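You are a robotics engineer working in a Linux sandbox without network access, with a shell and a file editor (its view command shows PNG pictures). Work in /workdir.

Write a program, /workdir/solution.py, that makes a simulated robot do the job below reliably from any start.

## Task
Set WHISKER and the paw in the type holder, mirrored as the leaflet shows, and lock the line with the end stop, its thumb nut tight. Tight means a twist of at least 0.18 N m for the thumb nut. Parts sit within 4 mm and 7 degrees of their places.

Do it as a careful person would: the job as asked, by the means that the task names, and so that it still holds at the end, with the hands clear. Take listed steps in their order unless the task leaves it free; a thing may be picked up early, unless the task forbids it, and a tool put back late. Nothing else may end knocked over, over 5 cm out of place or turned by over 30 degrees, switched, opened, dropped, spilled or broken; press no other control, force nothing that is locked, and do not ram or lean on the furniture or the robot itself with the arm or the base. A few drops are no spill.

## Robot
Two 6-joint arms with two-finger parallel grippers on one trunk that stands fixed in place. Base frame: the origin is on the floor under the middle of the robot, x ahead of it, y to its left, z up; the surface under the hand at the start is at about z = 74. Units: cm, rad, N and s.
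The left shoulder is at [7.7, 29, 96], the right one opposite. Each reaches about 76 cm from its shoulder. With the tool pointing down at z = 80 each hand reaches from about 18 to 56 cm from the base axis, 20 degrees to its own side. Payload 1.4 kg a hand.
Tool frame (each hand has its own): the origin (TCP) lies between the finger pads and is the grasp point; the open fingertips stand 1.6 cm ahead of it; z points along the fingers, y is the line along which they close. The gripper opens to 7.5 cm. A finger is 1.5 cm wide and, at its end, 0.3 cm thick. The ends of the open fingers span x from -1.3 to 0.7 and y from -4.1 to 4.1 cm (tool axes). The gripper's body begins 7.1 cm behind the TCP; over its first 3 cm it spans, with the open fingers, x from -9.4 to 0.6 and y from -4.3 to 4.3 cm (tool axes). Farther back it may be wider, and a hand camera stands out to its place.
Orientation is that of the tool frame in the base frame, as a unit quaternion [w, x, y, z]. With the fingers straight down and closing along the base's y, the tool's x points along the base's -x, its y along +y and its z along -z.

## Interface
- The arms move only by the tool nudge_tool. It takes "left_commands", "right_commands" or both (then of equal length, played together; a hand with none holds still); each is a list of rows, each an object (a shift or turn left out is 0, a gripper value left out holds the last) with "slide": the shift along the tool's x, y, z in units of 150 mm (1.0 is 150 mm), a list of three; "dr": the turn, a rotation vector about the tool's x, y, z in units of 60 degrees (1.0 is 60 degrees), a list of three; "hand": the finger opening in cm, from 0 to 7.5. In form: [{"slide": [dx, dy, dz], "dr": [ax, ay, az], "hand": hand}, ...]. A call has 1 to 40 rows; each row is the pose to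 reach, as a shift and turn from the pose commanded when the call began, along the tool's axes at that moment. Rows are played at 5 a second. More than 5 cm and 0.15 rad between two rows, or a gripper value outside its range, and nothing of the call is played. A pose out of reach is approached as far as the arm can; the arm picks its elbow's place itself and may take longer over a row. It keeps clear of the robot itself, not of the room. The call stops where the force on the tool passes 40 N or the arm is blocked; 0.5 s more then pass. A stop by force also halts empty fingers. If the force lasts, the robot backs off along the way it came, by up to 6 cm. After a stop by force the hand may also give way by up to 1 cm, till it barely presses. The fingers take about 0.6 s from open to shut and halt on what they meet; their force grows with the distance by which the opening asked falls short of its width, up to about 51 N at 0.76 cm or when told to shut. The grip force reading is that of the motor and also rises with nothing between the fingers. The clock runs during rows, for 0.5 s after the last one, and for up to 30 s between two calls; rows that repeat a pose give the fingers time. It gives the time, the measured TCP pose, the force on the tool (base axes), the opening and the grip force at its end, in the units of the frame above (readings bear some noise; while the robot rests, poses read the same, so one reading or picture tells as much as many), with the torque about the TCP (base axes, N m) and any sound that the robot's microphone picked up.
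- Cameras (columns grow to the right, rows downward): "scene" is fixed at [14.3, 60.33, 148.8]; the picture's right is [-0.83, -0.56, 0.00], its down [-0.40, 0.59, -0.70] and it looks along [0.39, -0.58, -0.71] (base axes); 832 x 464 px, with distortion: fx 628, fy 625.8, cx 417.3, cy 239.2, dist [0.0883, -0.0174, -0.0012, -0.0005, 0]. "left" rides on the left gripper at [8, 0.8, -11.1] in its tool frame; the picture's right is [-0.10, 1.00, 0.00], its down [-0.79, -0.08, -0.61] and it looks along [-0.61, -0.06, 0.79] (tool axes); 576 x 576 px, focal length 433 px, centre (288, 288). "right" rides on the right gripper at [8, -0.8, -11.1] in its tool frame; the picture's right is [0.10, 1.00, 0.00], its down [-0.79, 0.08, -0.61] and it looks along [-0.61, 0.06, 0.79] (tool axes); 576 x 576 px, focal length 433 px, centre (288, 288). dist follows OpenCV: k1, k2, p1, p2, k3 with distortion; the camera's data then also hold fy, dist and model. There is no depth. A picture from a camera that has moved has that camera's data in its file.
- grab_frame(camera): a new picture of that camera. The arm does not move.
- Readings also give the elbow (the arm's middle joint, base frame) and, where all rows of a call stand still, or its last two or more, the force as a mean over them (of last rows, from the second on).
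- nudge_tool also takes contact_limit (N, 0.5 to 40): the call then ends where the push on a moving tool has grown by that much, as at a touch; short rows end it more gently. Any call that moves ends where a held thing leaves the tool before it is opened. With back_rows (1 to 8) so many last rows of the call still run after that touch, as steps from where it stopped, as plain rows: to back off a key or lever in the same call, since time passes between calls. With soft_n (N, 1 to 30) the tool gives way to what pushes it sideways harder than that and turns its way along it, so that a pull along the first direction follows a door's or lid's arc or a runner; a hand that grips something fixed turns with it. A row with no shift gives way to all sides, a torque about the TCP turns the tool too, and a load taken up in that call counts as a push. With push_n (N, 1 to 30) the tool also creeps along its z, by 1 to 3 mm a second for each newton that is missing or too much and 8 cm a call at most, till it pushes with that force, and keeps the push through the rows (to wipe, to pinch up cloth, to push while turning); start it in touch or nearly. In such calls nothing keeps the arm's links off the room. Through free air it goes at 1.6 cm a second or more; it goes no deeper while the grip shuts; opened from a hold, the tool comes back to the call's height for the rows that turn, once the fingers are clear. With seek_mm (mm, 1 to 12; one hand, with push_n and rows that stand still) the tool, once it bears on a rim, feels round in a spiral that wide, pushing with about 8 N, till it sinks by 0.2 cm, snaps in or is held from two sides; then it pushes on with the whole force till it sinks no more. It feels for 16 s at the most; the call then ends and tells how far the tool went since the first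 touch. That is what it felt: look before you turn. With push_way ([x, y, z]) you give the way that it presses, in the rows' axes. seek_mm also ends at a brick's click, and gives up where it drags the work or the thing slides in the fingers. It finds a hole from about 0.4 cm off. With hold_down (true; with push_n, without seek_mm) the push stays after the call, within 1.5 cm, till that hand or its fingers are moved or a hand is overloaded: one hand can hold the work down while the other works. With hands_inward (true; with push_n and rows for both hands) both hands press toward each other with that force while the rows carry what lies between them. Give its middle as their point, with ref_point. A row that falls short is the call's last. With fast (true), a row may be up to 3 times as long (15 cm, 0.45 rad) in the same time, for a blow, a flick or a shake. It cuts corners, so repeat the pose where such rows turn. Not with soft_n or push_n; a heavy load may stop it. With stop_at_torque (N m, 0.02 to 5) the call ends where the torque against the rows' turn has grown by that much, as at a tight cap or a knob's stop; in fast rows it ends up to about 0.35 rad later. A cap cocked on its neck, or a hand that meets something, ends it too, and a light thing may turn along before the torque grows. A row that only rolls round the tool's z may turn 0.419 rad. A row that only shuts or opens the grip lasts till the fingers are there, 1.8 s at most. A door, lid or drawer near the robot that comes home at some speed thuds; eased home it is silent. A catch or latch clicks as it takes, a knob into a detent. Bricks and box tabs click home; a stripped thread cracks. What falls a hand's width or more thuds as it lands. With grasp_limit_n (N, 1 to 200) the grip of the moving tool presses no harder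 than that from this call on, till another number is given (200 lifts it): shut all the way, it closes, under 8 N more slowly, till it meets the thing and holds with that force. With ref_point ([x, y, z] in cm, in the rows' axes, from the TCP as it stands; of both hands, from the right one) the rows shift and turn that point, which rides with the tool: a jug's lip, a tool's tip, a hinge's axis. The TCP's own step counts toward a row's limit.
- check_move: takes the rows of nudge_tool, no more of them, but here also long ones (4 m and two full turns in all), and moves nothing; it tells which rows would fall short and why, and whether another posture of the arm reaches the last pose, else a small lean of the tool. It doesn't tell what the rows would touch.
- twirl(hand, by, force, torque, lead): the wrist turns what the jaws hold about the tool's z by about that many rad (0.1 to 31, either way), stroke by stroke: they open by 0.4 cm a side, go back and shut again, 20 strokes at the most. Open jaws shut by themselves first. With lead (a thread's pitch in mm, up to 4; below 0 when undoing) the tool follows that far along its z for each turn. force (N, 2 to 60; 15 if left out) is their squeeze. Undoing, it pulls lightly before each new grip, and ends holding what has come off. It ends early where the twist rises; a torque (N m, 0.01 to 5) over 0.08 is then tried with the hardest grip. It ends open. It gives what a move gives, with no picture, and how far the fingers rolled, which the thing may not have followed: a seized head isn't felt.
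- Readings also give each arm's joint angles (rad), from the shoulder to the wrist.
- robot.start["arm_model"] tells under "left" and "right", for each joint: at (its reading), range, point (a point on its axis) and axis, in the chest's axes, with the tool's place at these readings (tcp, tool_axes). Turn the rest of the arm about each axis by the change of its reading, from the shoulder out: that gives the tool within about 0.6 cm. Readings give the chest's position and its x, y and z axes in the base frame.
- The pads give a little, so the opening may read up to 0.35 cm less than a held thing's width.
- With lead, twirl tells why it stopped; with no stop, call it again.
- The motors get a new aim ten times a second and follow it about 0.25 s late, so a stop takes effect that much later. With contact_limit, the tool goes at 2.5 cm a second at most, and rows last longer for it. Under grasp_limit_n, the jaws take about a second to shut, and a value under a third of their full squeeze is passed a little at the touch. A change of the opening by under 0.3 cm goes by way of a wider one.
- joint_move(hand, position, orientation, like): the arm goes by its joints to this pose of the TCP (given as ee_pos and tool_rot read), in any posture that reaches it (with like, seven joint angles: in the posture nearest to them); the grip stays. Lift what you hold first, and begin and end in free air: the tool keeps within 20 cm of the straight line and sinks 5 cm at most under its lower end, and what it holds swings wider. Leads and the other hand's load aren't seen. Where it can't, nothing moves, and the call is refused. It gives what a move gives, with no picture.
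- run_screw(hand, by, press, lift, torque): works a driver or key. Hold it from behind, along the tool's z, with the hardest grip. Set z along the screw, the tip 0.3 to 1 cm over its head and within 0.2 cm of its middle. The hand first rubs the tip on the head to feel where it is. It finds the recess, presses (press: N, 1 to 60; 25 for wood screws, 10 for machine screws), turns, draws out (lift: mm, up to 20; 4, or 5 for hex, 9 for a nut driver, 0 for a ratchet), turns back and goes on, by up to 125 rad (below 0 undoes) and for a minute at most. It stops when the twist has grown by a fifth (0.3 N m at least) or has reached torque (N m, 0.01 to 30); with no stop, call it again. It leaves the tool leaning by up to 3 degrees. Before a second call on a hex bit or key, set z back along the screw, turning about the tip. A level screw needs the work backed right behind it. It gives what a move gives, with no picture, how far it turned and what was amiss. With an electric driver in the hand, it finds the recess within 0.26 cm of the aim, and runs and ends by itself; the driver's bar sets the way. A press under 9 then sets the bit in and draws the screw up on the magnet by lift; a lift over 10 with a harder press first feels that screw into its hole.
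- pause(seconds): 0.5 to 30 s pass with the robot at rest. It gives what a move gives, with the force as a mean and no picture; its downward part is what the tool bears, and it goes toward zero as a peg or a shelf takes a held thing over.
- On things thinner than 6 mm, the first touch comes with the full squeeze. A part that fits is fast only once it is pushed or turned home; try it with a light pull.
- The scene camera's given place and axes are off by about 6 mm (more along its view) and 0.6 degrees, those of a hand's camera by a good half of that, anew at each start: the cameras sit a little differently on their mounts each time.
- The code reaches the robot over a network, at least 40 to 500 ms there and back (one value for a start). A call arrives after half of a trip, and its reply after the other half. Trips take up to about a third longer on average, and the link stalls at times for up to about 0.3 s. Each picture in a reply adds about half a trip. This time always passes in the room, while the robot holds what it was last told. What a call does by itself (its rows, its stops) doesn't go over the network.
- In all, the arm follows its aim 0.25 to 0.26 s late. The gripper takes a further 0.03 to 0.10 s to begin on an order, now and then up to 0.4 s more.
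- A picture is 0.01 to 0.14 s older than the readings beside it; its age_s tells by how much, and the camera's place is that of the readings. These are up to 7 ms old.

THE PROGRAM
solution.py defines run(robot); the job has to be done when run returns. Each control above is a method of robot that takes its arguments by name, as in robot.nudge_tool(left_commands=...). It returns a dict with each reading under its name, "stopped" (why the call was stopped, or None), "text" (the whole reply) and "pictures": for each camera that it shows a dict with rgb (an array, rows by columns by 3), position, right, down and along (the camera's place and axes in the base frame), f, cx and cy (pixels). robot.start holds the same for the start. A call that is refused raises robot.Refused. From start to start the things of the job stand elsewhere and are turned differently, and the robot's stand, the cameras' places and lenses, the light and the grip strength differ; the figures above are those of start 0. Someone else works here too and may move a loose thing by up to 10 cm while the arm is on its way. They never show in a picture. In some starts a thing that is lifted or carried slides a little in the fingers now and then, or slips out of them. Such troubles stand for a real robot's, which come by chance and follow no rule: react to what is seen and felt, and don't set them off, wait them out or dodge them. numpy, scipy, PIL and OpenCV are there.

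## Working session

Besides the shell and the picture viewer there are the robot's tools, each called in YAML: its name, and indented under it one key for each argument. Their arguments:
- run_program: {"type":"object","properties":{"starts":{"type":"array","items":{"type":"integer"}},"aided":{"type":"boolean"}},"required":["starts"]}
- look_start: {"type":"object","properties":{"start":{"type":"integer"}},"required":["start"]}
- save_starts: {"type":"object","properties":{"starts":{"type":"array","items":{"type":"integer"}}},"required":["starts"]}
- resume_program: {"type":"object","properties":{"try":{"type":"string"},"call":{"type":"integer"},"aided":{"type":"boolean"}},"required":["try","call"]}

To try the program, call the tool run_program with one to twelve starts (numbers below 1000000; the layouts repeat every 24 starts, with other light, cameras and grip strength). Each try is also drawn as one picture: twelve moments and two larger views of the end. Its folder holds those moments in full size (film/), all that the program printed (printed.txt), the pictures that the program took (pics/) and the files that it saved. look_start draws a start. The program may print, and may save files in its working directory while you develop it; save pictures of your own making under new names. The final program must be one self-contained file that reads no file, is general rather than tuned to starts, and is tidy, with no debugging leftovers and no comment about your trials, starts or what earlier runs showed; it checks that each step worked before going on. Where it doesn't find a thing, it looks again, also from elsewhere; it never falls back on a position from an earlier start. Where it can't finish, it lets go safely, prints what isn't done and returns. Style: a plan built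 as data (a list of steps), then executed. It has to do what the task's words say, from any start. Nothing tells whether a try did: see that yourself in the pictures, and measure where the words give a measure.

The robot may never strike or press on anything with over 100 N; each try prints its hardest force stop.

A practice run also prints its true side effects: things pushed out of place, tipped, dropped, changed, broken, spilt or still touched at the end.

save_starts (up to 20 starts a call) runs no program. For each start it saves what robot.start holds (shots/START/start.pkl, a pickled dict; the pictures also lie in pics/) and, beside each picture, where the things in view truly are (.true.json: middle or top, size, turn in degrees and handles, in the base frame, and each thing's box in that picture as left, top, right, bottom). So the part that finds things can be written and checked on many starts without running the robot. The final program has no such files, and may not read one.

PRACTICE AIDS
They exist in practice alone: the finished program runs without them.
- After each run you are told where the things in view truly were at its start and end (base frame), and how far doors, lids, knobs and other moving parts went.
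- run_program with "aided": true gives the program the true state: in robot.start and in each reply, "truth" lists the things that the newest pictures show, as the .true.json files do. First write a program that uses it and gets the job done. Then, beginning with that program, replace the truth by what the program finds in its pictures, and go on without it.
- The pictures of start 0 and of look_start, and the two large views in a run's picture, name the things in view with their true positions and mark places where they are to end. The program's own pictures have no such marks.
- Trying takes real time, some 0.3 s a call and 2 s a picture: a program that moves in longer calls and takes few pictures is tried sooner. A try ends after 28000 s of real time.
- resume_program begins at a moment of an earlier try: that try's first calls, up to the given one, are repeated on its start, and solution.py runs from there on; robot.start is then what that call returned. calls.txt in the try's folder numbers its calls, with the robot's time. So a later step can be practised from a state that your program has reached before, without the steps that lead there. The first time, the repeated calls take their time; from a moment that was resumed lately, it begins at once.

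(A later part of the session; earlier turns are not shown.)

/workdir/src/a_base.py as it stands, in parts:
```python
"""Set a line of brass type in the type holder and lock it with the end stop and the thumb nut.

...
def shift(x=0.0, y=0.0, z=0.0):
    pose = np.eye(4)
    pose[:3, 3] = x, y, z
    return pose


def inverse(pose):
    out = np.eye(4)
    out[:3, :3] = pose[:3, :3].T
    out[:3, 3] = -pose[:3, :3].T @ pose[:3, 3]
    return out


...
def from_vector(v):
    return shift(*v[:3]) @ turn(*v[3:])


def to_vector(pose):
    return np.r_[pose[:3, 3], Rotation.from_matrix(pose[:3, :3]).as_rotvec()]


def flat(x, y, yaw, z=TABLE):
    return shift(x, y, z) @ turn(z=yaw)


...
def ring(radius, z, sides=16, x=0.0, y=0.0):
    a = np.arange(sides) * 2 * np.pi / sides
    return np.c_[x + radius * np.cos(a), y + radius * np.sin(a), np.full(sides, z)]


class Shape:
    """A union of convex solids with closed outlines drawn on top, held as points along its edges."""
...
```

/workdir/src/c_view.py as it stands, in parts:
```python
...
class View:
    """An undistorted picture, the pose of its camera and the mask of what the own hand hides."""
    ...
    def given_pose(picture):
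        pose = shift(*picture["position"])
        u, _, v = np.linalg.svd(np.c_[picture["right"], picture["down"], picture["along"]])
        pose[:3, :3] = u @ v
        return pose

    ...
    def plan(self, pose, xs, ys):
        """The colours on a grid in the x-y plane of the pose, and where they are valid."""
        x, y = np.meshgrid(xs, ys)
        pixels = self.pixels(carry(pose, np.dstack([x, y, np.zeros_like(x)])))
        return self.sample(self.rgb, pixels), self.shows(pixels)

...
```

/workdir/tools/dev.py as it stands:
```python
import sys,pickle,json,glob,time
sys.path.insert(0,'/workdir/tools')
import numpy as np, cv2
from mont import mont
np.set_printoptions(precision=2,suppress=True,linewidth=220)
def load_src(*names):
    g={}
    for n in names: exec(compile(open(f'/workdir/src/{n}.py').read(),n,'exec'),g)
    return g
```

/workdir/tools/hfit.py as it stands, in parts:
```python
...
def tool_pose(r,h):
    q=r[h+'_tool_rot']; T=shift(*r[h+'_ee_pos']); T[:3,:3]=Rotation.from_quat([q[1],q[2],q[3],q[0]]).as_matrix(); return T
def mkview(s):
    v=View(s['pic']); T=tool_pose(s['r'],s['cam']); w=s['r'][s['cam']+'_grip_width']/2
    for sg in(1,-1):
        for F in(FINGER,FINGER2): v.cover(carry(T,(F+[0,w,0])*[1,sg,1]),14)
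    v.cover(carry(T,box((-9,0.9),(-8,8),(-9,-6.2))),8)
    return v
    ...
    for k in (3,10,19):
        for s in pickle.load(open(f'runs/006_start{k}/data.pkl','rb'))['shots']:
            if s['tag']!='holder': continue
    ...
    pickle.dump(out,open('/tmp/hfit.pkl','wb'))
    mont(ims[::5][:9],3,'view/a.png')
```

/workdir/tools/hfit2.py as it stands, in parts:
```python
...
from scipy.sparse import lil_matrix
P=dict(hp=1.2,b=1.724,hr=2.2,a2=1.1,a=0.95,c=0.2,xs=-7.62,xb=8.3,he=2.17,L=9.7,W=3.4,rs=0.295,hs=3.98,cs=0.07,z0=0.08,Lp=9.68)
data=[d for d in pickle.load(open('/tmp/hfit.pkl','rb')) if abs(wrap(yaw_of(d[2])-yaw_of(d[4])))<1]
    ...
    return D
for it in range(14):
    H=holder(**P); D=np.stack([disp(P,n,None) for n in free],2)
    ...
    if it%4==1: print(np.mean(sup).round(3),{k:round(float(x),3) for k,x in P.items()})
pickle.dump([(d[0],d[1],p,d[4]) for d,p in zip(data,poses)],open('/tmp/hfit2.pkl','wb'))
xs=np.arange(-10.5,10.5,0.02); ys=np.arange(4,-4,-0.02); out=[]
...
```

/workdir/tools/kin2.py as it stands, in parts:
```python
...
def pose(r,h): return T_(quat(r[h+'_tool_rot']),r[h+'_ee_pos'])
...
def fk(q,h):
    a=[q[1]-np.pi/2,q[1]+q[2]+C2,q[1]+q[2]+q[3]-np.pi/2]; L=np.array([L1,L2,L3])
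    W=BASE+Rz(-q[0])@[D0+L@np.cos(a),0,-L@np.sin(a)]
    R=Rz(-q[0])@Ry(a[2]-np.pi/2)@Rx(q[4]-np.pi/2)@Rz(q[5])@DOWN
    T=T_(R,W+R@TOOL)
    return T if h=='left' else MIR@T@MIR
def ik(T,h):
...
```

```bash
cd /workdir; python3 - <<'E'
s=open('tools/hfit2.py').read()
s=s.replace("hp=1.2,b=1.724,hr=2.2,a2=1.1,a=0.95,c=0.2,xs=-7.62,xb=8.3,he=2.17,L=9.7,W=3.4,rs=0.295,hs=3.98,cs=0.07,z0=0.08,Lp=9.68","hp=1.21,b=1.72,hr=2.19,a2=1.1,a=0.95,c=0.2,xs=-7.61,xb=8.29,he=2.16,L=9.7,W=3.395,rs=0.295,hs=3.99,cs=0.07,z0=0.05,Lp=9.67").replace("range(14)","range(1)")
open('tools/hfit2.py','w').write(s)
E
python3 tools/hfit2.py 2>&1 | grep -v -i Warn
cat > tools/pfit.py <<'E'
from hfit import *
import kin2
D=pickle.load(open('/tmp/hfit2.pkl','rb'))
def grav(q):
    a=[q[1]-np.pi/2,q[1]+q[2]-1.811,q[1]+q[2]+q[3]-np.pi/2]; c=np.cos(a)
    t3=0.12*c[2]; t2=t3+0.55*c[1]; t1=t2+0.8*c[0]
    return np.array([0,t1,t2,t3,0,0])
acc={}; keep=[]
for k in(3,10,19):
    h='left'
    S=[d for d in D if d[0]==k and d[1]['cam']==h]
    Xs=[inverse(tool_pose(s['r'],h))@View.given_pose(s['pic']) for _,s,_,_ in S]; X0=from_vector(np.mean([to_vector(x) for x in Xs],0))
    Q=lambda s:kin2.ik(View.given_pose(s['pic'])@inverse(X0),h)
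    qs=[Q(s) for _,s,_,_ in S]
    obs=[inverse(View.given_pose(s['pic']))@p for _,s,p,_ in S]; Ht=S[0][3]
    sig=np.r_[[0.6]*3,[0.02]*3,[0.03]*6,[0.02]*3]
    def cam(x,q):
        g=grav(q); g[1:4]*=x[12:15]; return kin2.fk(q+x[6:12]+g,h)@from_vector(x[:6])@X0
    f=lambda x:np.r_[np.concatenate([to_vector(inverse(Ht)@cam(x,q)@o)/np.r_[[0.1]*3,[0.006]*3] for q,o in zip(qs,obs)]),x/sig]
    x=least_squares(f,np.zeros(15),x_scale=sig,loss='soft_l1').x
    for s in pickle.load(open(f'runs/006_start{k}/data.pkl','rb'))['shots']:
        if s['cam']!=h: continue
        v=mkview(s); v.pose=cam(x,Q(s))
        for t in s['truth']:
            n=t['name']
            if not(n.endswith(' type') or n in('end stop','thumb nut')): continue
            a,b,c=t['size']
            sh=Shape([box((-a/2,a/2),(-b/2,b/2),(0,c))]) if n!='thumb nut' else Shape([np.vstack([ring(1.34,0),ring(1.34,1.6)])])
            T=flat(*t['centre'][:2],t['yaw']*DEG); dist=np.linalg.norm(T[:3,3]-v.pose[:3,3])
            if dist>27: continue
            ft=v.fit(sh,T,[0.3,0.3,0.2,0.006,0.006,0.01],reach=12)
            if ft.shown<0.95 or ft.support<0.6: continue
            g=np.arange(-1.4,1.4,0.01)+0.005; gx=g if n!='end stop' else np.arange(-2.8,2.8,0.01)+0.005
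            rgb,ok=v.plan(ft.pose@shift(z=c),gx,-g); acc.setdefault(n,[]).append(rgb/np.percentile(rgb,95)*230); keep.append((k,s,n,v.pose,ft.pose))
pickle.dump(keep,open('/tmp/pfit.pkl','wb'))
ims=[]
for n in sorted(acc):
    im=np.clip(np.median(acc[n],0),0,255).astype(np.uint8)[:,:,::-1].copy()
    for i in range(40,im.shape[1],50): im[:6,i]=(0,255,0)
    for i in range(40,280,50): im[i,:6]=(0,255,0)
    cv2.putText(im,str(len(acc[n])),(10,25),0,0.5,(0,255,0)); ims.append(im)
cv2.imwrite('view/a.png',np.vstack([np.hstack(ims[:6]),np.hstack(ims[6:]+[ims[0]*0])]))
E
python3 tools/pfit.py
```

```text
(no output)
```

View /workdir/view/a.png

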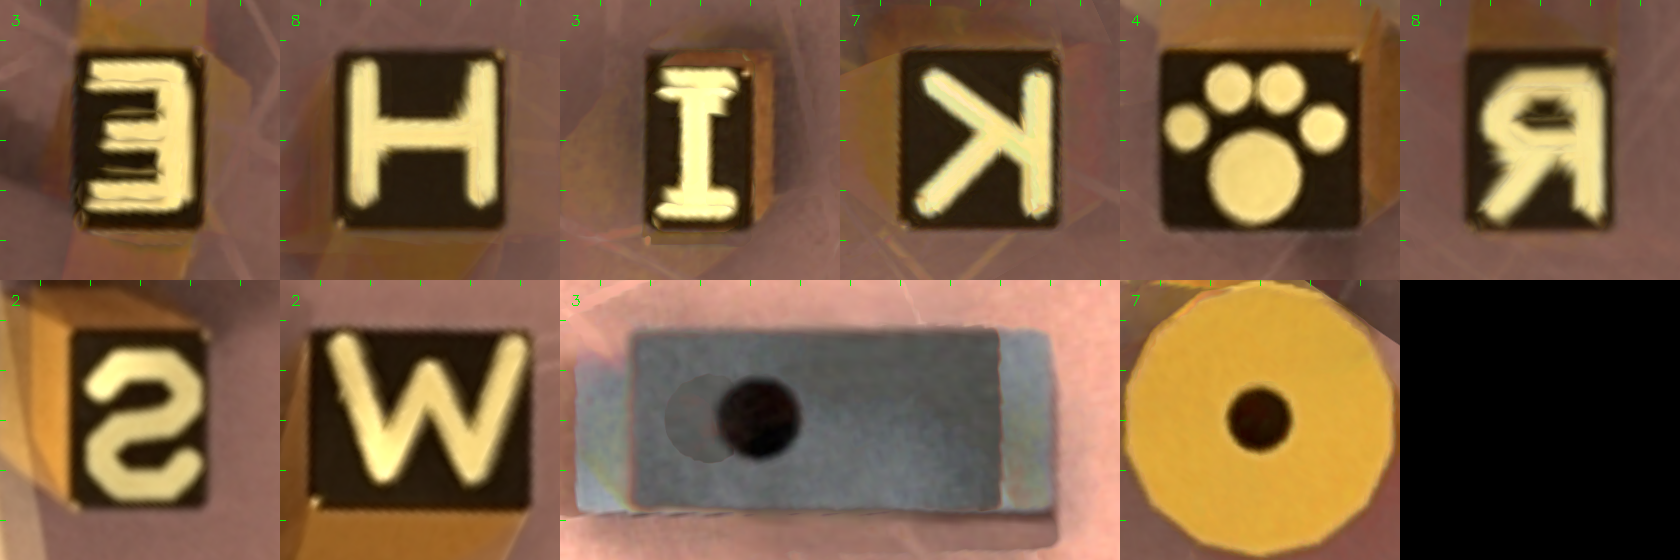

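```bash
cd /workdir && ls . src tools runs view | head -100 && cat src/a_base.py src/c_view.py
```

```text
.:
pics
runs
shots
solution.py
src
start0
tools
view

runs:
003_start21
004_start21
005_start21
006_start10
006_start19
006_start3
007_start21

src:
a_base.py
c_view.py

tools:
calib0.py
dev.py
hfit.py
hfit2.py
kin.py
kin2.py
mont.py
pfit.py
summ.py

view:
a.png
scenes0.png
scenes1.png
"""Set a line of brass type in the type holder and lock it with the end stop and the thumb nut.

Units: cm, rad, N and s. Poses are 4 x 4 matrices. The frame of a thing lies in the middle of its
underside; in the holder and in a type, x points to the closed end and y to the top of the letters.
"""
import itertools
from dataclasses import dataclass

import cv2
import numpy as np
from scipy import ndimage
from scipy.optimize import least_squares
from scipy.spatial import ConvexHull
from scipy.spatial.transform import Rotation

TABLE = 74.0
DEG = np.pi / 180
HANDS = ("left", "right")


# ---------------------------------------------------------------------------------- geometry

def turn(x=0.0, y=0.0, z=0.0):
    """The pose that is turned by this rotation vector."""
    pose = np.eye(4)
    pose[:3, :3] = Rotation.from_rotvec([x, y, z]).as_matrix()
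    return pose


def shift(x=0.0, y=0.0, z=0.0):
    pose = np.eye(4)
    pose[:3, 3] = x, y, z
    return pose


def inverse(pose):
    out = np.eye(4)
    out[:3, :3] = pose[:3, :3].T
    out[:3, 3] = -pose[:3, :3].T @ pose[:3, 3]
    return out


def carry(pose, points):
    return np.asarray(points, float) @ pose[:3, :3].T + pose[:3, 3]


def from_vector(v):
    return shift(*v[:3]) @ turn(*v[3:])


def to_vector(pose):
    return np.r_[pose[:3, 3], Rotation.from_matrix(pose[:3, :3]).as_rotvec()]


def flat(x, y, yaw, z=TABLE):
    return shift(x, y, z) @ turn(z=yaw)


def yaw_of(pose):
    return np.arctan2(pose[1, 0] - pose[0, 1], pose[0, 0] + pose[1, 1])


def lean_of(pose):
    return np.arccos(np.clip(pose[2, 2], -1, 1))


def levelled(pose, z=TABLE):
    return flat(pose[0, 3], pose[1, 3], yaw_of(pose), z)


def apart(a, b):
    """The level distance between two poses."""
    return np.hypot(*(a[:2, 3] - b[:2, 3]))


def wrap(angle):
    return (angle + np.pi) % (2 * np.pi) - np.pi


def box(xs, ys, zs):
    return np.array(list(itertools.product(xs, ys, zs)), float)


def ring(radius, z, sides=16, x=0.0, y=0.0):
    a = np.arange(sides) * 2 * np.pi / sides
    return np.c_[x + radius * np.cos(a), y + radius * np.sin(a), np.full(sides, z)]


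class Shape:
    """A union of convex solids with closed outlines drawn on top, held as points along its edges."""

    def __init__(self, solids, outlines=(), spacing=0.12):
        self.planes, self.corners = [], np.vstack(solids)
        edges = []
        for points in solids:
            hull = ConvexHull(points)
            self.planes.append(np.unique(hull.equations.round(6), axis=0))
            normals = hull.equations[:, :3]
            for i, (face, others) in enumerate(zip(hull.simplices, hull.neighbors)):
                for k, j in enumerate(others):
                    if j > i and normals[i] @ normals[j] < 0.9999:
                        edges.append((*points[np.delete(face, k)], normals[i], normals[j], False))
        up = np.array([0.0, 0.0, 1.0])
        for line in outlines:
            edges += [(a, b, up, up, True) for a, b in zip(line, np.roll(line, -1, axis=0))]
        samples = []
        for a, b, n1, n2, drawn in edges:
            length = np.linalg.norm(b - a)
            count = max(1, round(length / spacing))
            samples += [(a + (b - a) * (k + 0.5) / count, (b - a) / length, n1, n2, drawn) for k in range(count)]
        self.points, self.tangents, self.n1, self.n2, self.drawn = map(np.array, zip(*samples))
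        self.sharp = self.drawn | (np.sum(self.n1 * self.n2, 1) < 0.82)
        self.middle = (self.corners.min(0) + self.corners.max(0)) / 2

    def hides(self, points, eye):
        """Which of the points this shape hides from the eye (all in its own frame)."""
        hidden = np.zeros(len(points), bool)
        for planes in self.planes:
            start = points @ planes[:, :3].T + planes[:, 3] + 0.015
            rate = (eye - points) @ planes[:, :3].T
            t = -start / np.where(np.abs(rate) < 1e-9, 1e-9, rate)
            enter = np.where(rate < 0, t, 0).max(1)
            leave = np.where(rate >= 0, t, 1).min(1)
            hidden |= np.maximum(enter, 0) < leave
        return hidden

    def seen_from(self, eye):
        """The indices of the edge points that show as an edge from there."""
        front1 = np.sum(self.n1 * (eye - self.points), 1) > 0
        front2 = np.sum(self.n2 * (eye - self.points), 1) > 0
        index = np.flatnonzero(np.where(self.sharp, front1 | front2, front1 ^ front2))
        return index[~self.hides(self.points[index], eye)]


# ---------------------------------------------------------------------------------- pictures

@dataclass
class Fit:
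    """Where a thing was found, and the share of its edges that the picture bears out."""
    pose: np.ndarray
    support: float
    shown: float


class View:
    """An undistorted picture, the pose of its camera and the mask of what the own hand hides."""

    def __init__(self, picture, pose=None):
        rgb = picture["rgb"]
        self.matrix = np.array([[picture["f"], 0, picture["cx"] - 0.5],
                                [0, picture.get("fy", picture["f"]), picture["cy"] - 0.5], [0, 0, 1]])
        if picture.get("dist") is not None:
            rgb = cv2.undistort(rgb, self.matrix, np.asarray(picture["dist"], float))
        self.rgb = rgb.astype(np.float32)
        self.tone = cv2.GaussianBlur(np.log(self.rgb + 20), (0, 0), 0.6)
        self.pose = self.given_pose(picture) if pose is None else pose
        self.free = np.ones(rgb.shape[:2], np.uint8)

    @staticmethod
    def given_pose(picture):
        pose = shift(*picture["position"])
        u, _, v = np.linalg.svd(np.c_[picture["right"], picture["down"], picture["along"]])
        pose[:3, :3] = u @ v
        return pose

    def pixels(self, points):
        p = carry(inverse(self.pose), points) @ self.matrix.T
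        return p[..., :2] / np.maximum(p[..., 2:], 1e-3)

    def cover(self, points, margin=3):
        """Mask the convex solid with these corners."""
        outline = [cv2.convexHull(np.round(self.pixels(points)).astype(np.int32))]
        cv2.fillPoly(self.free, outline, 0)
        cv2.polylines(self.free, outline, True, 0, 2 * margin)

    @staticmethod
    def sample(image, pixels, mode=cv2.INTER_LINEAR):
        pixels = pixels.astype(np.float32)
        out = cv2.remap(image, pixels.reshape(len(pixels), -1, 2), None, mode)
        return out.reshape(pixels.shape[:-1] + image.shape[2:])

    def shows(self, pixels):
        return self.sample(self.free, pixels, cv2.INTER_NEAREST) > 0

    def plan(self, pose, xs, ys):
        """The colours on a grid in the x-y plane of the pose, and where they are valid."""
        x, y = np.meshgrid(xs, ys)
        pixels = self.pixels(carry(pose, np.dstack([x, y, np.zeros_like(x)])))
        return self.sample(self.rgb, pixels), self.shows(pixels)

    def edge_profiles(self, shape, pose, reach, others):
        """For the visible edge points: the picture's contrast at half pixels across each edge, and how
        far the point goes across it with a small shift and turn of the shape about its middle."""
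        index = shape.seen_from(carry(inverse(pose), self.pose[:3, 3]))
        possible = len(index)
        points = carry(pose, shape.points[index])
        clear = self.shows(self.pixels(points)) if possible else np.zeros(0, bool)
        for other, place in others:
            back = inverse(place)
            clear &= ~other.hides(carry(back, points), carry(back, self.pose[:3, 3]))
        index, points = index[clear], points[clear]
        if len(index) < 12:
            return None
        pixels = self.pixels(points)
        along = self.pixels(points + 0.01 * shape.tangents[index] @ pose[:3, :3].T) - pixels
        along /= np.linalg.norm(along, axis=1, keepdims=True) + 1e-9
        across = along[:, ::-1] * [1, -1]
        slope = np.stack([np.sum((self.pixels(points + 0.01 * axis) - pixels) * across, 1) * 100
                          for axis in pose[:3, :3].T], 1)
        jacobian = np.c_[slope, np.cross(shape.points[index] - shape.middle, slope)]
        steps = np.arange(-2 * reach - 1, 2 * reach + 2) / 2
        line = pixels[:, None] + steps[:, None] * across[:, None]
        tone = sum(self.sample(self.tone, line + k * along[:, None]) for k in (-1.0, 0.0, 1.0)) / 3
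        contrast = np.linalg.norm(tone[:, 2:] - tone[:, :-2], axis=2)
        valid = self.shows(line)
        contrast[~(valid[:, 2:] & valid[:, :-2])] = 0
        return contrast, jacobian, len(index) / possible

    def fit(self, shape, pose, spread, others=(), reach=8):
        """Lay the shape's edges on those of the picture. spread: how unsure the first guess is, as
        shifts along and turns about the shape's axes."""
        spread = np.asarray(spread, float)
        start = pose

        def moved(vector):
            return start @ shift(*shape.middle) @ from_vector(vector) @ shift(*-shape.middle)

        vector = np.zeros(6)
        if reach > 2:
            found = self.edge_profiles(shape, pose, reach, others)
            if found is None:
                return Fit(pose, 0.0, 0.0)
            vector = self.search(*found[:2], spread, reach)
        for _ in range(3):
            found = self.edge_profiles(shape, moved(vector), 3, others)
            if found is None:
                return Fit(pose, 0.0, 0.0)
            contrast, jacobian, shown = found
            peaks, weights = self.peaks(contrast)
            change, rows = np.zeros(6), np.arange(len(peaks))
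            for scale in (1.2, 0.9, 0.7, 0.6):
                misses = peaks - (jacobian @ change)[:, None]
                likely = weights / (1 + (misses / scale) ** 2) ** 2
                best = likely.argmax(1)
                weighted = jacobian.T * likely[rows, best]
                change = np.linalg.solve(weighted @ jacobian + np.diag(spread ** -2),
                                         weighted @ peaks[rows, best] - vector / spread ** 2)
            vector = vector + change
        hits = (np.abs(misses[rows, best]) < 0.9) * weights[rows, best]
        return Fit(moved(vector), float(hits.mean()), shown)

    @staticmethod
    def search(contrast, jacobian, spread, reach):
        """A narrowing random search for the small move that puts the most contrast under the edges."""
        rng = np.random.default_rng(0)
        keep = rng.permutation(len(contrast))[:400]
        contrast, jacobian = contrast[keep], jacobian[keep]
        strength = contrast / (contrast + 0.08)
        strength -= ndimage.gaussian_filter1d(strength, 8, axis=1, mode="nearest")
        rows = np.arange(len(keep))
        mean, cov = np.zeros(6), np.diag(spread ** 2)
        for blur in (3.0, 2.5, 2.0, 1.5, 1.0, 0.7):
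            table = np.pad(ndimage.gaussian_filter1d(strength, blur, axis=1), ((0, 0), (1, 1)))
            tries = rng.multivariate_normal(mean, cov, 1500)
            columns = np.clip(np.rint(2 * (tries @ jacobian.T + reach)).astype(int) + 1, 0, table.shape[1] - 1)
            score = table[rows, columns].mean(1) - 0.001 * np.sum((tries / spread) ** 2, 1)
            best = tries[np.argsort(-score)[:40]]
            mean, cov = best[:10].mean(0), 1.3 * np.cov(best.T) + np.diag((0.02 * spread) ** 2)
        return mean

    @staticmethod
    def peaks(contrast):
        """The offsets in pixels and the weights of the contrast's maxima; elsewhere the weight is 0."""
        a, b, c = contrast[:, :-2], contrast[:, 1:-1], contrast[:, 2:]
        top = (b > a) & (b >= c) & (a > 0) & (c > 0)
        fine = np.where(top, 0.5 * (a - c) / np.minimum(a - 2 * b + c, -1e-9), 0)
        offsets = (np.arange(b.shape[1]) - (b.shape[1] - 1) / 2 + fine) / 2
        return offsets, top * b ** 2 / (b ** 2 + 0.04 ** 2)
```

```bash
cd /workdir && cat tools/kin2.py tools/hfit.py tools/dev.py tools/mont.py tools/summ.py
```

```text
import numpy as np, time, pickle
from scipy.spatial.transform import Rotation as Rot
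def rv(v): return Rot.from_rotvec(v).as_matrix()
def logr(R): return Rot.from_matrix(R).as_rotvec()
def quat(q): return Rot.from_quat([q[1],q[2],q[3],q[0]]).as_matrix()
def T_(R,p):
    T=np.eye(4); T[:3,:3]=R; T[:3,3]=p; return T
def inv(T): return T_(T[:3,:3].T,-T[:3,:3].T@T[:3,3])
DOWN=np.diag([-1.,1,-1])
def Rx(a): return rv([a,0,0])
def Ry(a): return rv([0,a,0])
def Rz(a): return rv([0,0,a])
def pose(r,h): return T_(quat(r[h+'_tool_rot']),r[h+'_ee_pos'])
J6=[0,1,3,4,5,6]
def joints(r,h): return np.array(r[h+'_joint angles'])[J6]
LO=np.array([-2.58,-1.535,0.035,-1.535,0.035,-2.059]); HI=np.array([3.01,2.059,3.054,1.535,3.106,2.059])
BASE=np.array([6,30,96.]); D0,L1,L2,C2,L3=2.0,26.4,25.225,-1.811,7.4; TOOL=np.array([4.4,0,16.63])
MIR=np.diag([1,-1,1,1.])
def fk(q,h):
    a=[q[1]-np.pi/2,q[1]+q[2]+C2,q[1]+q[2]+q[3]-np.pi/2]; L=np.array([L1,L2,L3])
    W=BASE+Rz(-q[0])@[D0+L@np.cos(a),0,-L@np.sin(a)]
    R=Rz(-q[0])@Ry(a[2]-np.pi/2)@Rx(q[4]-np.pi/2)@Rz(q[5])@DOWN
    T=T_(R,W+R@TOOL)
    return T if h=='left' else MIR@T@MIR
def ik(T,h):
    if h!='left': T=MIR@T@MIR
    W=T[:3,3]-T[:3,:3]@TOOL-BASE
    q0=-np.arctan2(W[1],W[0])
    p,r,y=Rot.from_matrix(Rz(q0)@T[:3,:3]@DOWN).as_euler('YXZ')
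    u=np.hypot(W[0],W[1])-D0+L3*np.sin(p); v=-W[2]-L3*np.cos(p)
    c=(u*u+v*v-L1*L1-L2*L2)/(2*L1*L2)
    if abs(c)>1: return None
    b=np.arccos(c); a0=np.arctan2(v,u)-np.arctan2(L2*np.sin(b),L1+L2*np.cos(b))
    q1=a0+np.pi/2; q2=a0+b-C2-q1
    return np.array([q0,q1,q2,p+np.pi-q1-q2,r+np.pi/2,y])
def ok(q,m=0.05): return q is not None and (q>LO+m).all() and (q<HI-m).all() and q[2]>0.45
def row_of(A,B,hand=None):
    D=inv(A)@B
    row={'slide':list(D[:3,3]/15),'dr':list(logr(D[:3,:3])/np.radians(60))}
    if hand is not None: row['hand']=hand
    return row
def camT(p): 
    u,_,v=np.linalg.svd(np.c_[p['right'],p['down'],p['along']]); return T_(u@v,p['position'])
class Rig:
    def __init__(s,robot):
        s.robot=robot; s.r=robot.start; s.cmd={}; s.q={}; s.log=[]; s.shots=[]
    def jm(s,h,B):
        x,y,z,w=Rot.from_matrix(B[:3,:3]).as_quat()
        s.r=s.robot.joint_move(hand=h,position=list(B[:3,3]),orientation=[w,x,y,z])
        s.cmd[h]=B; s.q[h]=ik(B,h); s.rec(h,'jm')
    def rec(s,h,tag):
        s.log.append(dict(tag=tag,h=h,qc=s.q[h].copy(),cmd=s.cmd[h],r={k:v for k,v in s.r.items() if k not in('pictures',)}))
    def play(s,h,qs,hand=None,tag='',**kw):
        Ts=[fk(q,h) for q in qs]
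        s.r=s.robot.nudge_tool(**{h+'_commands':[row_of(s.cmd[h],T,hand) for T in Ts]},**kw)
        s.cmd[h]=Ts[-1]; s.q[h]=np.array(qs[-1]); s.rec(h,tag)
        if s.r['stopped'] or 'out of reach' in s.r['text']: print('!!',s.r['stopped'],[x for x in s.r['text'].split('\n') if not x.startswith(('left_','right_','chest'))])
    def go(s,h,B,hand=None,hold=0,step=3.,**kw):
        q=ik(B,h); q0=s.q[h]
        n=int(max(1,np.ceil(np.abs(q-q0).max()/0.07),np.ceil(np.linalg.norm(B[:3,3]-s.cmd[h][:3,3])/step)))
        qs=[q0+(q-q0)*k/n for k in list(range(1,n+1))+[n]*hold]
        for i in range(0,len(qs),40): s.play(h,qs[i:i+40],hand,**kw)
    def shot(s,cam,tag=''):
        g=s.robot.grab_frame(camera=cam)
        s.shots.append(dict(tag=tag,cam=cam,pic=g['pictures'][cam],truth=g.get('truth'),r={k:v for k,v in s.r.items() if k not in('pictures','truth')},qc=dict(s.q)))
        return g['pictures'][cam]
    def save(s): pickle.dump(dict(log=s.log,shots=s.shots),open('data.pkl','wb'))
from dev import *
globals().update(load_src('a_base','c_view'))
def holder(hp=1.2,b=1.72,hr=2.2,a2=1.1,a=0.93,c=0.15,xs=-7.53,xb=8.27,he=2.1,L=9.7,W=3.4,rs=0.3,hs=4.0,cs=0.1,z0=0.0,Lp=9.7):
    rail=np.array([(x,y,z) for x in(-L,L) for y,z in [(a,hp),(b,hp),(b,hr),(a2,hr),(a,hr-c)]])
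    return Shape([box((-Lp,Lp),(-W,W),(z0,hp)),rail,rail*[1,-1,1],box((xb,L),(-a,a),(hp,he)),np.vstack([ring(rs,hp,12,xs),ring(rs,hs-cs,12,xs),ring(rs-cs,hs,12,xs)])],spacing=0.3)
FINGER=np.array([(0.6,0,1.6),(0.6,0.25,1.6),(-0.45,0,1.6),(-0.45,0.25,1.6),(0.65,0.8,-1.3),(-2.6,0,-1.3),(-2.6,0.8,-1.3)])
FINGER2=np.array([(0.65,0,-1.3),(0.65,0.8,-1.3),(-2.6,0,-1.3),(-2.6,0.8,-1.3),(0.7,2.8,-4.8),(0.7,3,-7),(0.7,0,-7),(-6,0,-6),(-6,3,-6)])
def tool_pose(r,h):
    q=r[h+'_tool_rot']; T=shift(*r[h+'_ee_pos']); T[:3,:3]=Rotation.from_quat([q[1],q[2],q[3],q[0]]).as_matrix(); return T
def mkview(s):
    v=View(s['pic']); T=tool_pose(s['r'],s['cam']); w=s['r'][s['cam']+'_grip_width']/2
    for sg in(1,-1):
        for F in(FINGER,FINGER2): v.cover(carry(T,(F+[0,w,0])*[1,sg,1]),14)
    v.cover(carry(T,box((-9,0.9),(-8,8),(-9,-6.2))),8)
    return v
def draw(v,shape,pose,im=None,k=1,col=(0,255,0)):
    if im is None:
        im=np.clip(v.rgb[:,:,::-1]*(0.6+0.4*v.free[:,:,None]),0,255).astype(np.uint8); im=cv2.resize(im,None,fx=k,fy=k,interpolation=cv2.INTER_CUBIC)
    i=shape.seen_from(carry(inverse(pose),v.pose[:3,3]))
    for u,w in (v.pixels(carry(pose,shape.points[i]))+0.5)*k-0.5:
        if 0<=u<im.shape[1]-1 and 0<=w<im.shape[0]-1: im[int(round(w)),int(round(u))]=col
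    return im
def find_holder(v,shape):
    res=0.4; xs=np.arange(15,85,res); ys=np.arange(-40,60,res)
    rgb,ok=v.plan(shift(z=75.6),xs,ys); s=rgb.sum(2)+30
    chroma=np.maximum((rgb[...,0]-rgb[...,2])/s,np.abs(rgb[...,0]-rgb[...,1])/s*1.3)
    grey=np.clip((0.1-chroma)/0.03,-1,1); grey=np.minimum(grey,(s-200)/50); grey=(np.clip(grey,-1,1)*ok).astype(np.float32)
    g=np.arange(-32,33)*res; X,Y=np.meshgrid(g,g); best=(-9,)
    for yaw in np.arange(0,180,3)*DEG:
        u=np.abs(X*np.cos(yaw)+Y*np.sin(yaw))-9.7; w=np.abs(-X*np.sin(yaw)+Y*np.cos(yaw))-3.4; d=np.maximum(u,w)
        ins=d<0; out=(d>0.3)&(d<1.8)
        r=cv2.filter2D(grey,-1,(ins/ins.sum()-out/out.sum()).astype(np.float32),borderType=cv2.BORDER_CONSTANT)
        _,m,_,(i,j)=cv2.minMaxLoc(r)
        if m>best[0]: best=(m,xs[i],ys[j],yaw)
    fits=[]
    for dy in(0,np.pi):
        f=v.fit(shape,flat(best[1],best[2],best[3]+dy),[0.6,0.5,0.6,0.05,0.05,0.03],reach=14)
        f=v.fit(shape,f.pose,[0.2,0.15,0.3,0.02,0.02,0.01],reach=5); fits.append(f)
    return best[0],sorted(fits,key=lambda f:-f.support)
if __name__=='__main__':
    H=holder(); out=[]; ims=[]
    for k in (3,10,19):
        for s in pickle.load(open(f'runs/006_start{k}/data.pkl','rb'))['shots']:
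            if s['tag']!='holder': continue
            v=mkview(s); t0=time.time(); m,(f,f2)=find_holder(v,H)
            t=[t for t in s['truth'] if t['name']=='type holder'][0]; Tt=flat(*t['centre'][:2],t['yaw']*DEG)
            e=to_vector(inverse(Tt)@f.pose)
            print(k,s['cam'],'%.2f sup %.2f %.2f shown %.2f'%(m,f.support,f2.support,f.shown),e[:3],e[3:]/DEG,'%.1fs'%(time.time()-t0))
            out.append((k,s,f.pose,f.support,Tt)); ims.append(draw(v,H,f.pose)[:400])
    pickle.dump(out,open('/tmp/hfit.pkl','wb'))
    mont(ims[::5][:9],3,'view/a.png')
import sys,pickle,json,glob,time
sys.path.insert(0,'/workdir/tools')
import numpy as np, cv2
from mont import mont
np.set_printoptions(precision=2,suppress=True,linewidth=220)
def load_src(*names):
    g={}
    for n in names: exec(compile(open(f'/workdir/src/{n}.py').read(),n,'exec'),g)
    return g
import sys,cv2,numpy as np
def mont(files,cols,out,scale=1.0):
    ims=[]
    for f in files:
        im=cv2.imread(f) if isinstance(f,str) else f
        if scale!=1: im=cv2.resize(im,None,fx=scale,fy=scale,interpolation=cv2.INTER_AREA if scale<1 else cv2.INTER_CUBIC)
        if isinstance(f,str): cv2.putText(im,f.split('/')[-1][:-4],(3,14),0,0.45,(0,255,0),1)
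        ims.append(im)
    h=max(i.shape[0] for i in ims); w=max(i.shape[1] for i in ims)
    ims=[cv2.copyMakeBorder(i,0,h-i.shape[0],0,w-i.shape[1],0) for i in ims]
    while len(ims)%cols: ims.append(np.zeros_like(ims[0]))
    cv2.imwrite(out,np.vstack([np.hstack(ims[i:i+cols]) for i in range(0,len(ims),cols)]))
if __name__=='__main__':
    mont(sys.argv[4:],int(sys.argv[2]),sys.argv[1],float(sys.argv[3]))
import json,pickle,numpy as np,cv2
for s in range(24):
    T={}
    for c in ['scene','left','right']:
        for t in json.load(open(f'shots/{s}/pics/000_{c}.true.json'))['things']:
            T[t['name']]=t
    d=pickle.load(open(f'shots/{s}/start.pkl','rb'))
    print(s, 'L',d['left_ee_pos'],'R',d['right_ee_pos'], 'cam',d['pictures']['scene']['position'], d['chest position'])
    print('   ',' '.join(f"{n.replace('brass ','').replace(' type','')}:({t['centre'][0]:.0f},{t['centre'][1]:.0f},{t.get('yaw',0):.0f})" for n,t in T.items() if 'brass' in n or n in('type holder','end stop','thumb nut')), T['type holder']['foot_top_z'],T['type holder']['size'])
for k in range(2):
  ims=[cv2.imread(f'shots/{s}/pics/000_scene.png') for s in range(12*k,12*k+12)]
  ims=[cv2.resize(i,(624,348),interpolation=cv2.INTER_AREA) for i in ims]
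  cv2.imwrite(f'view/scenes{k}.png',np.vstack([np.hstack(ims[i*3:i*3+3]) for i in range(4)]))
```

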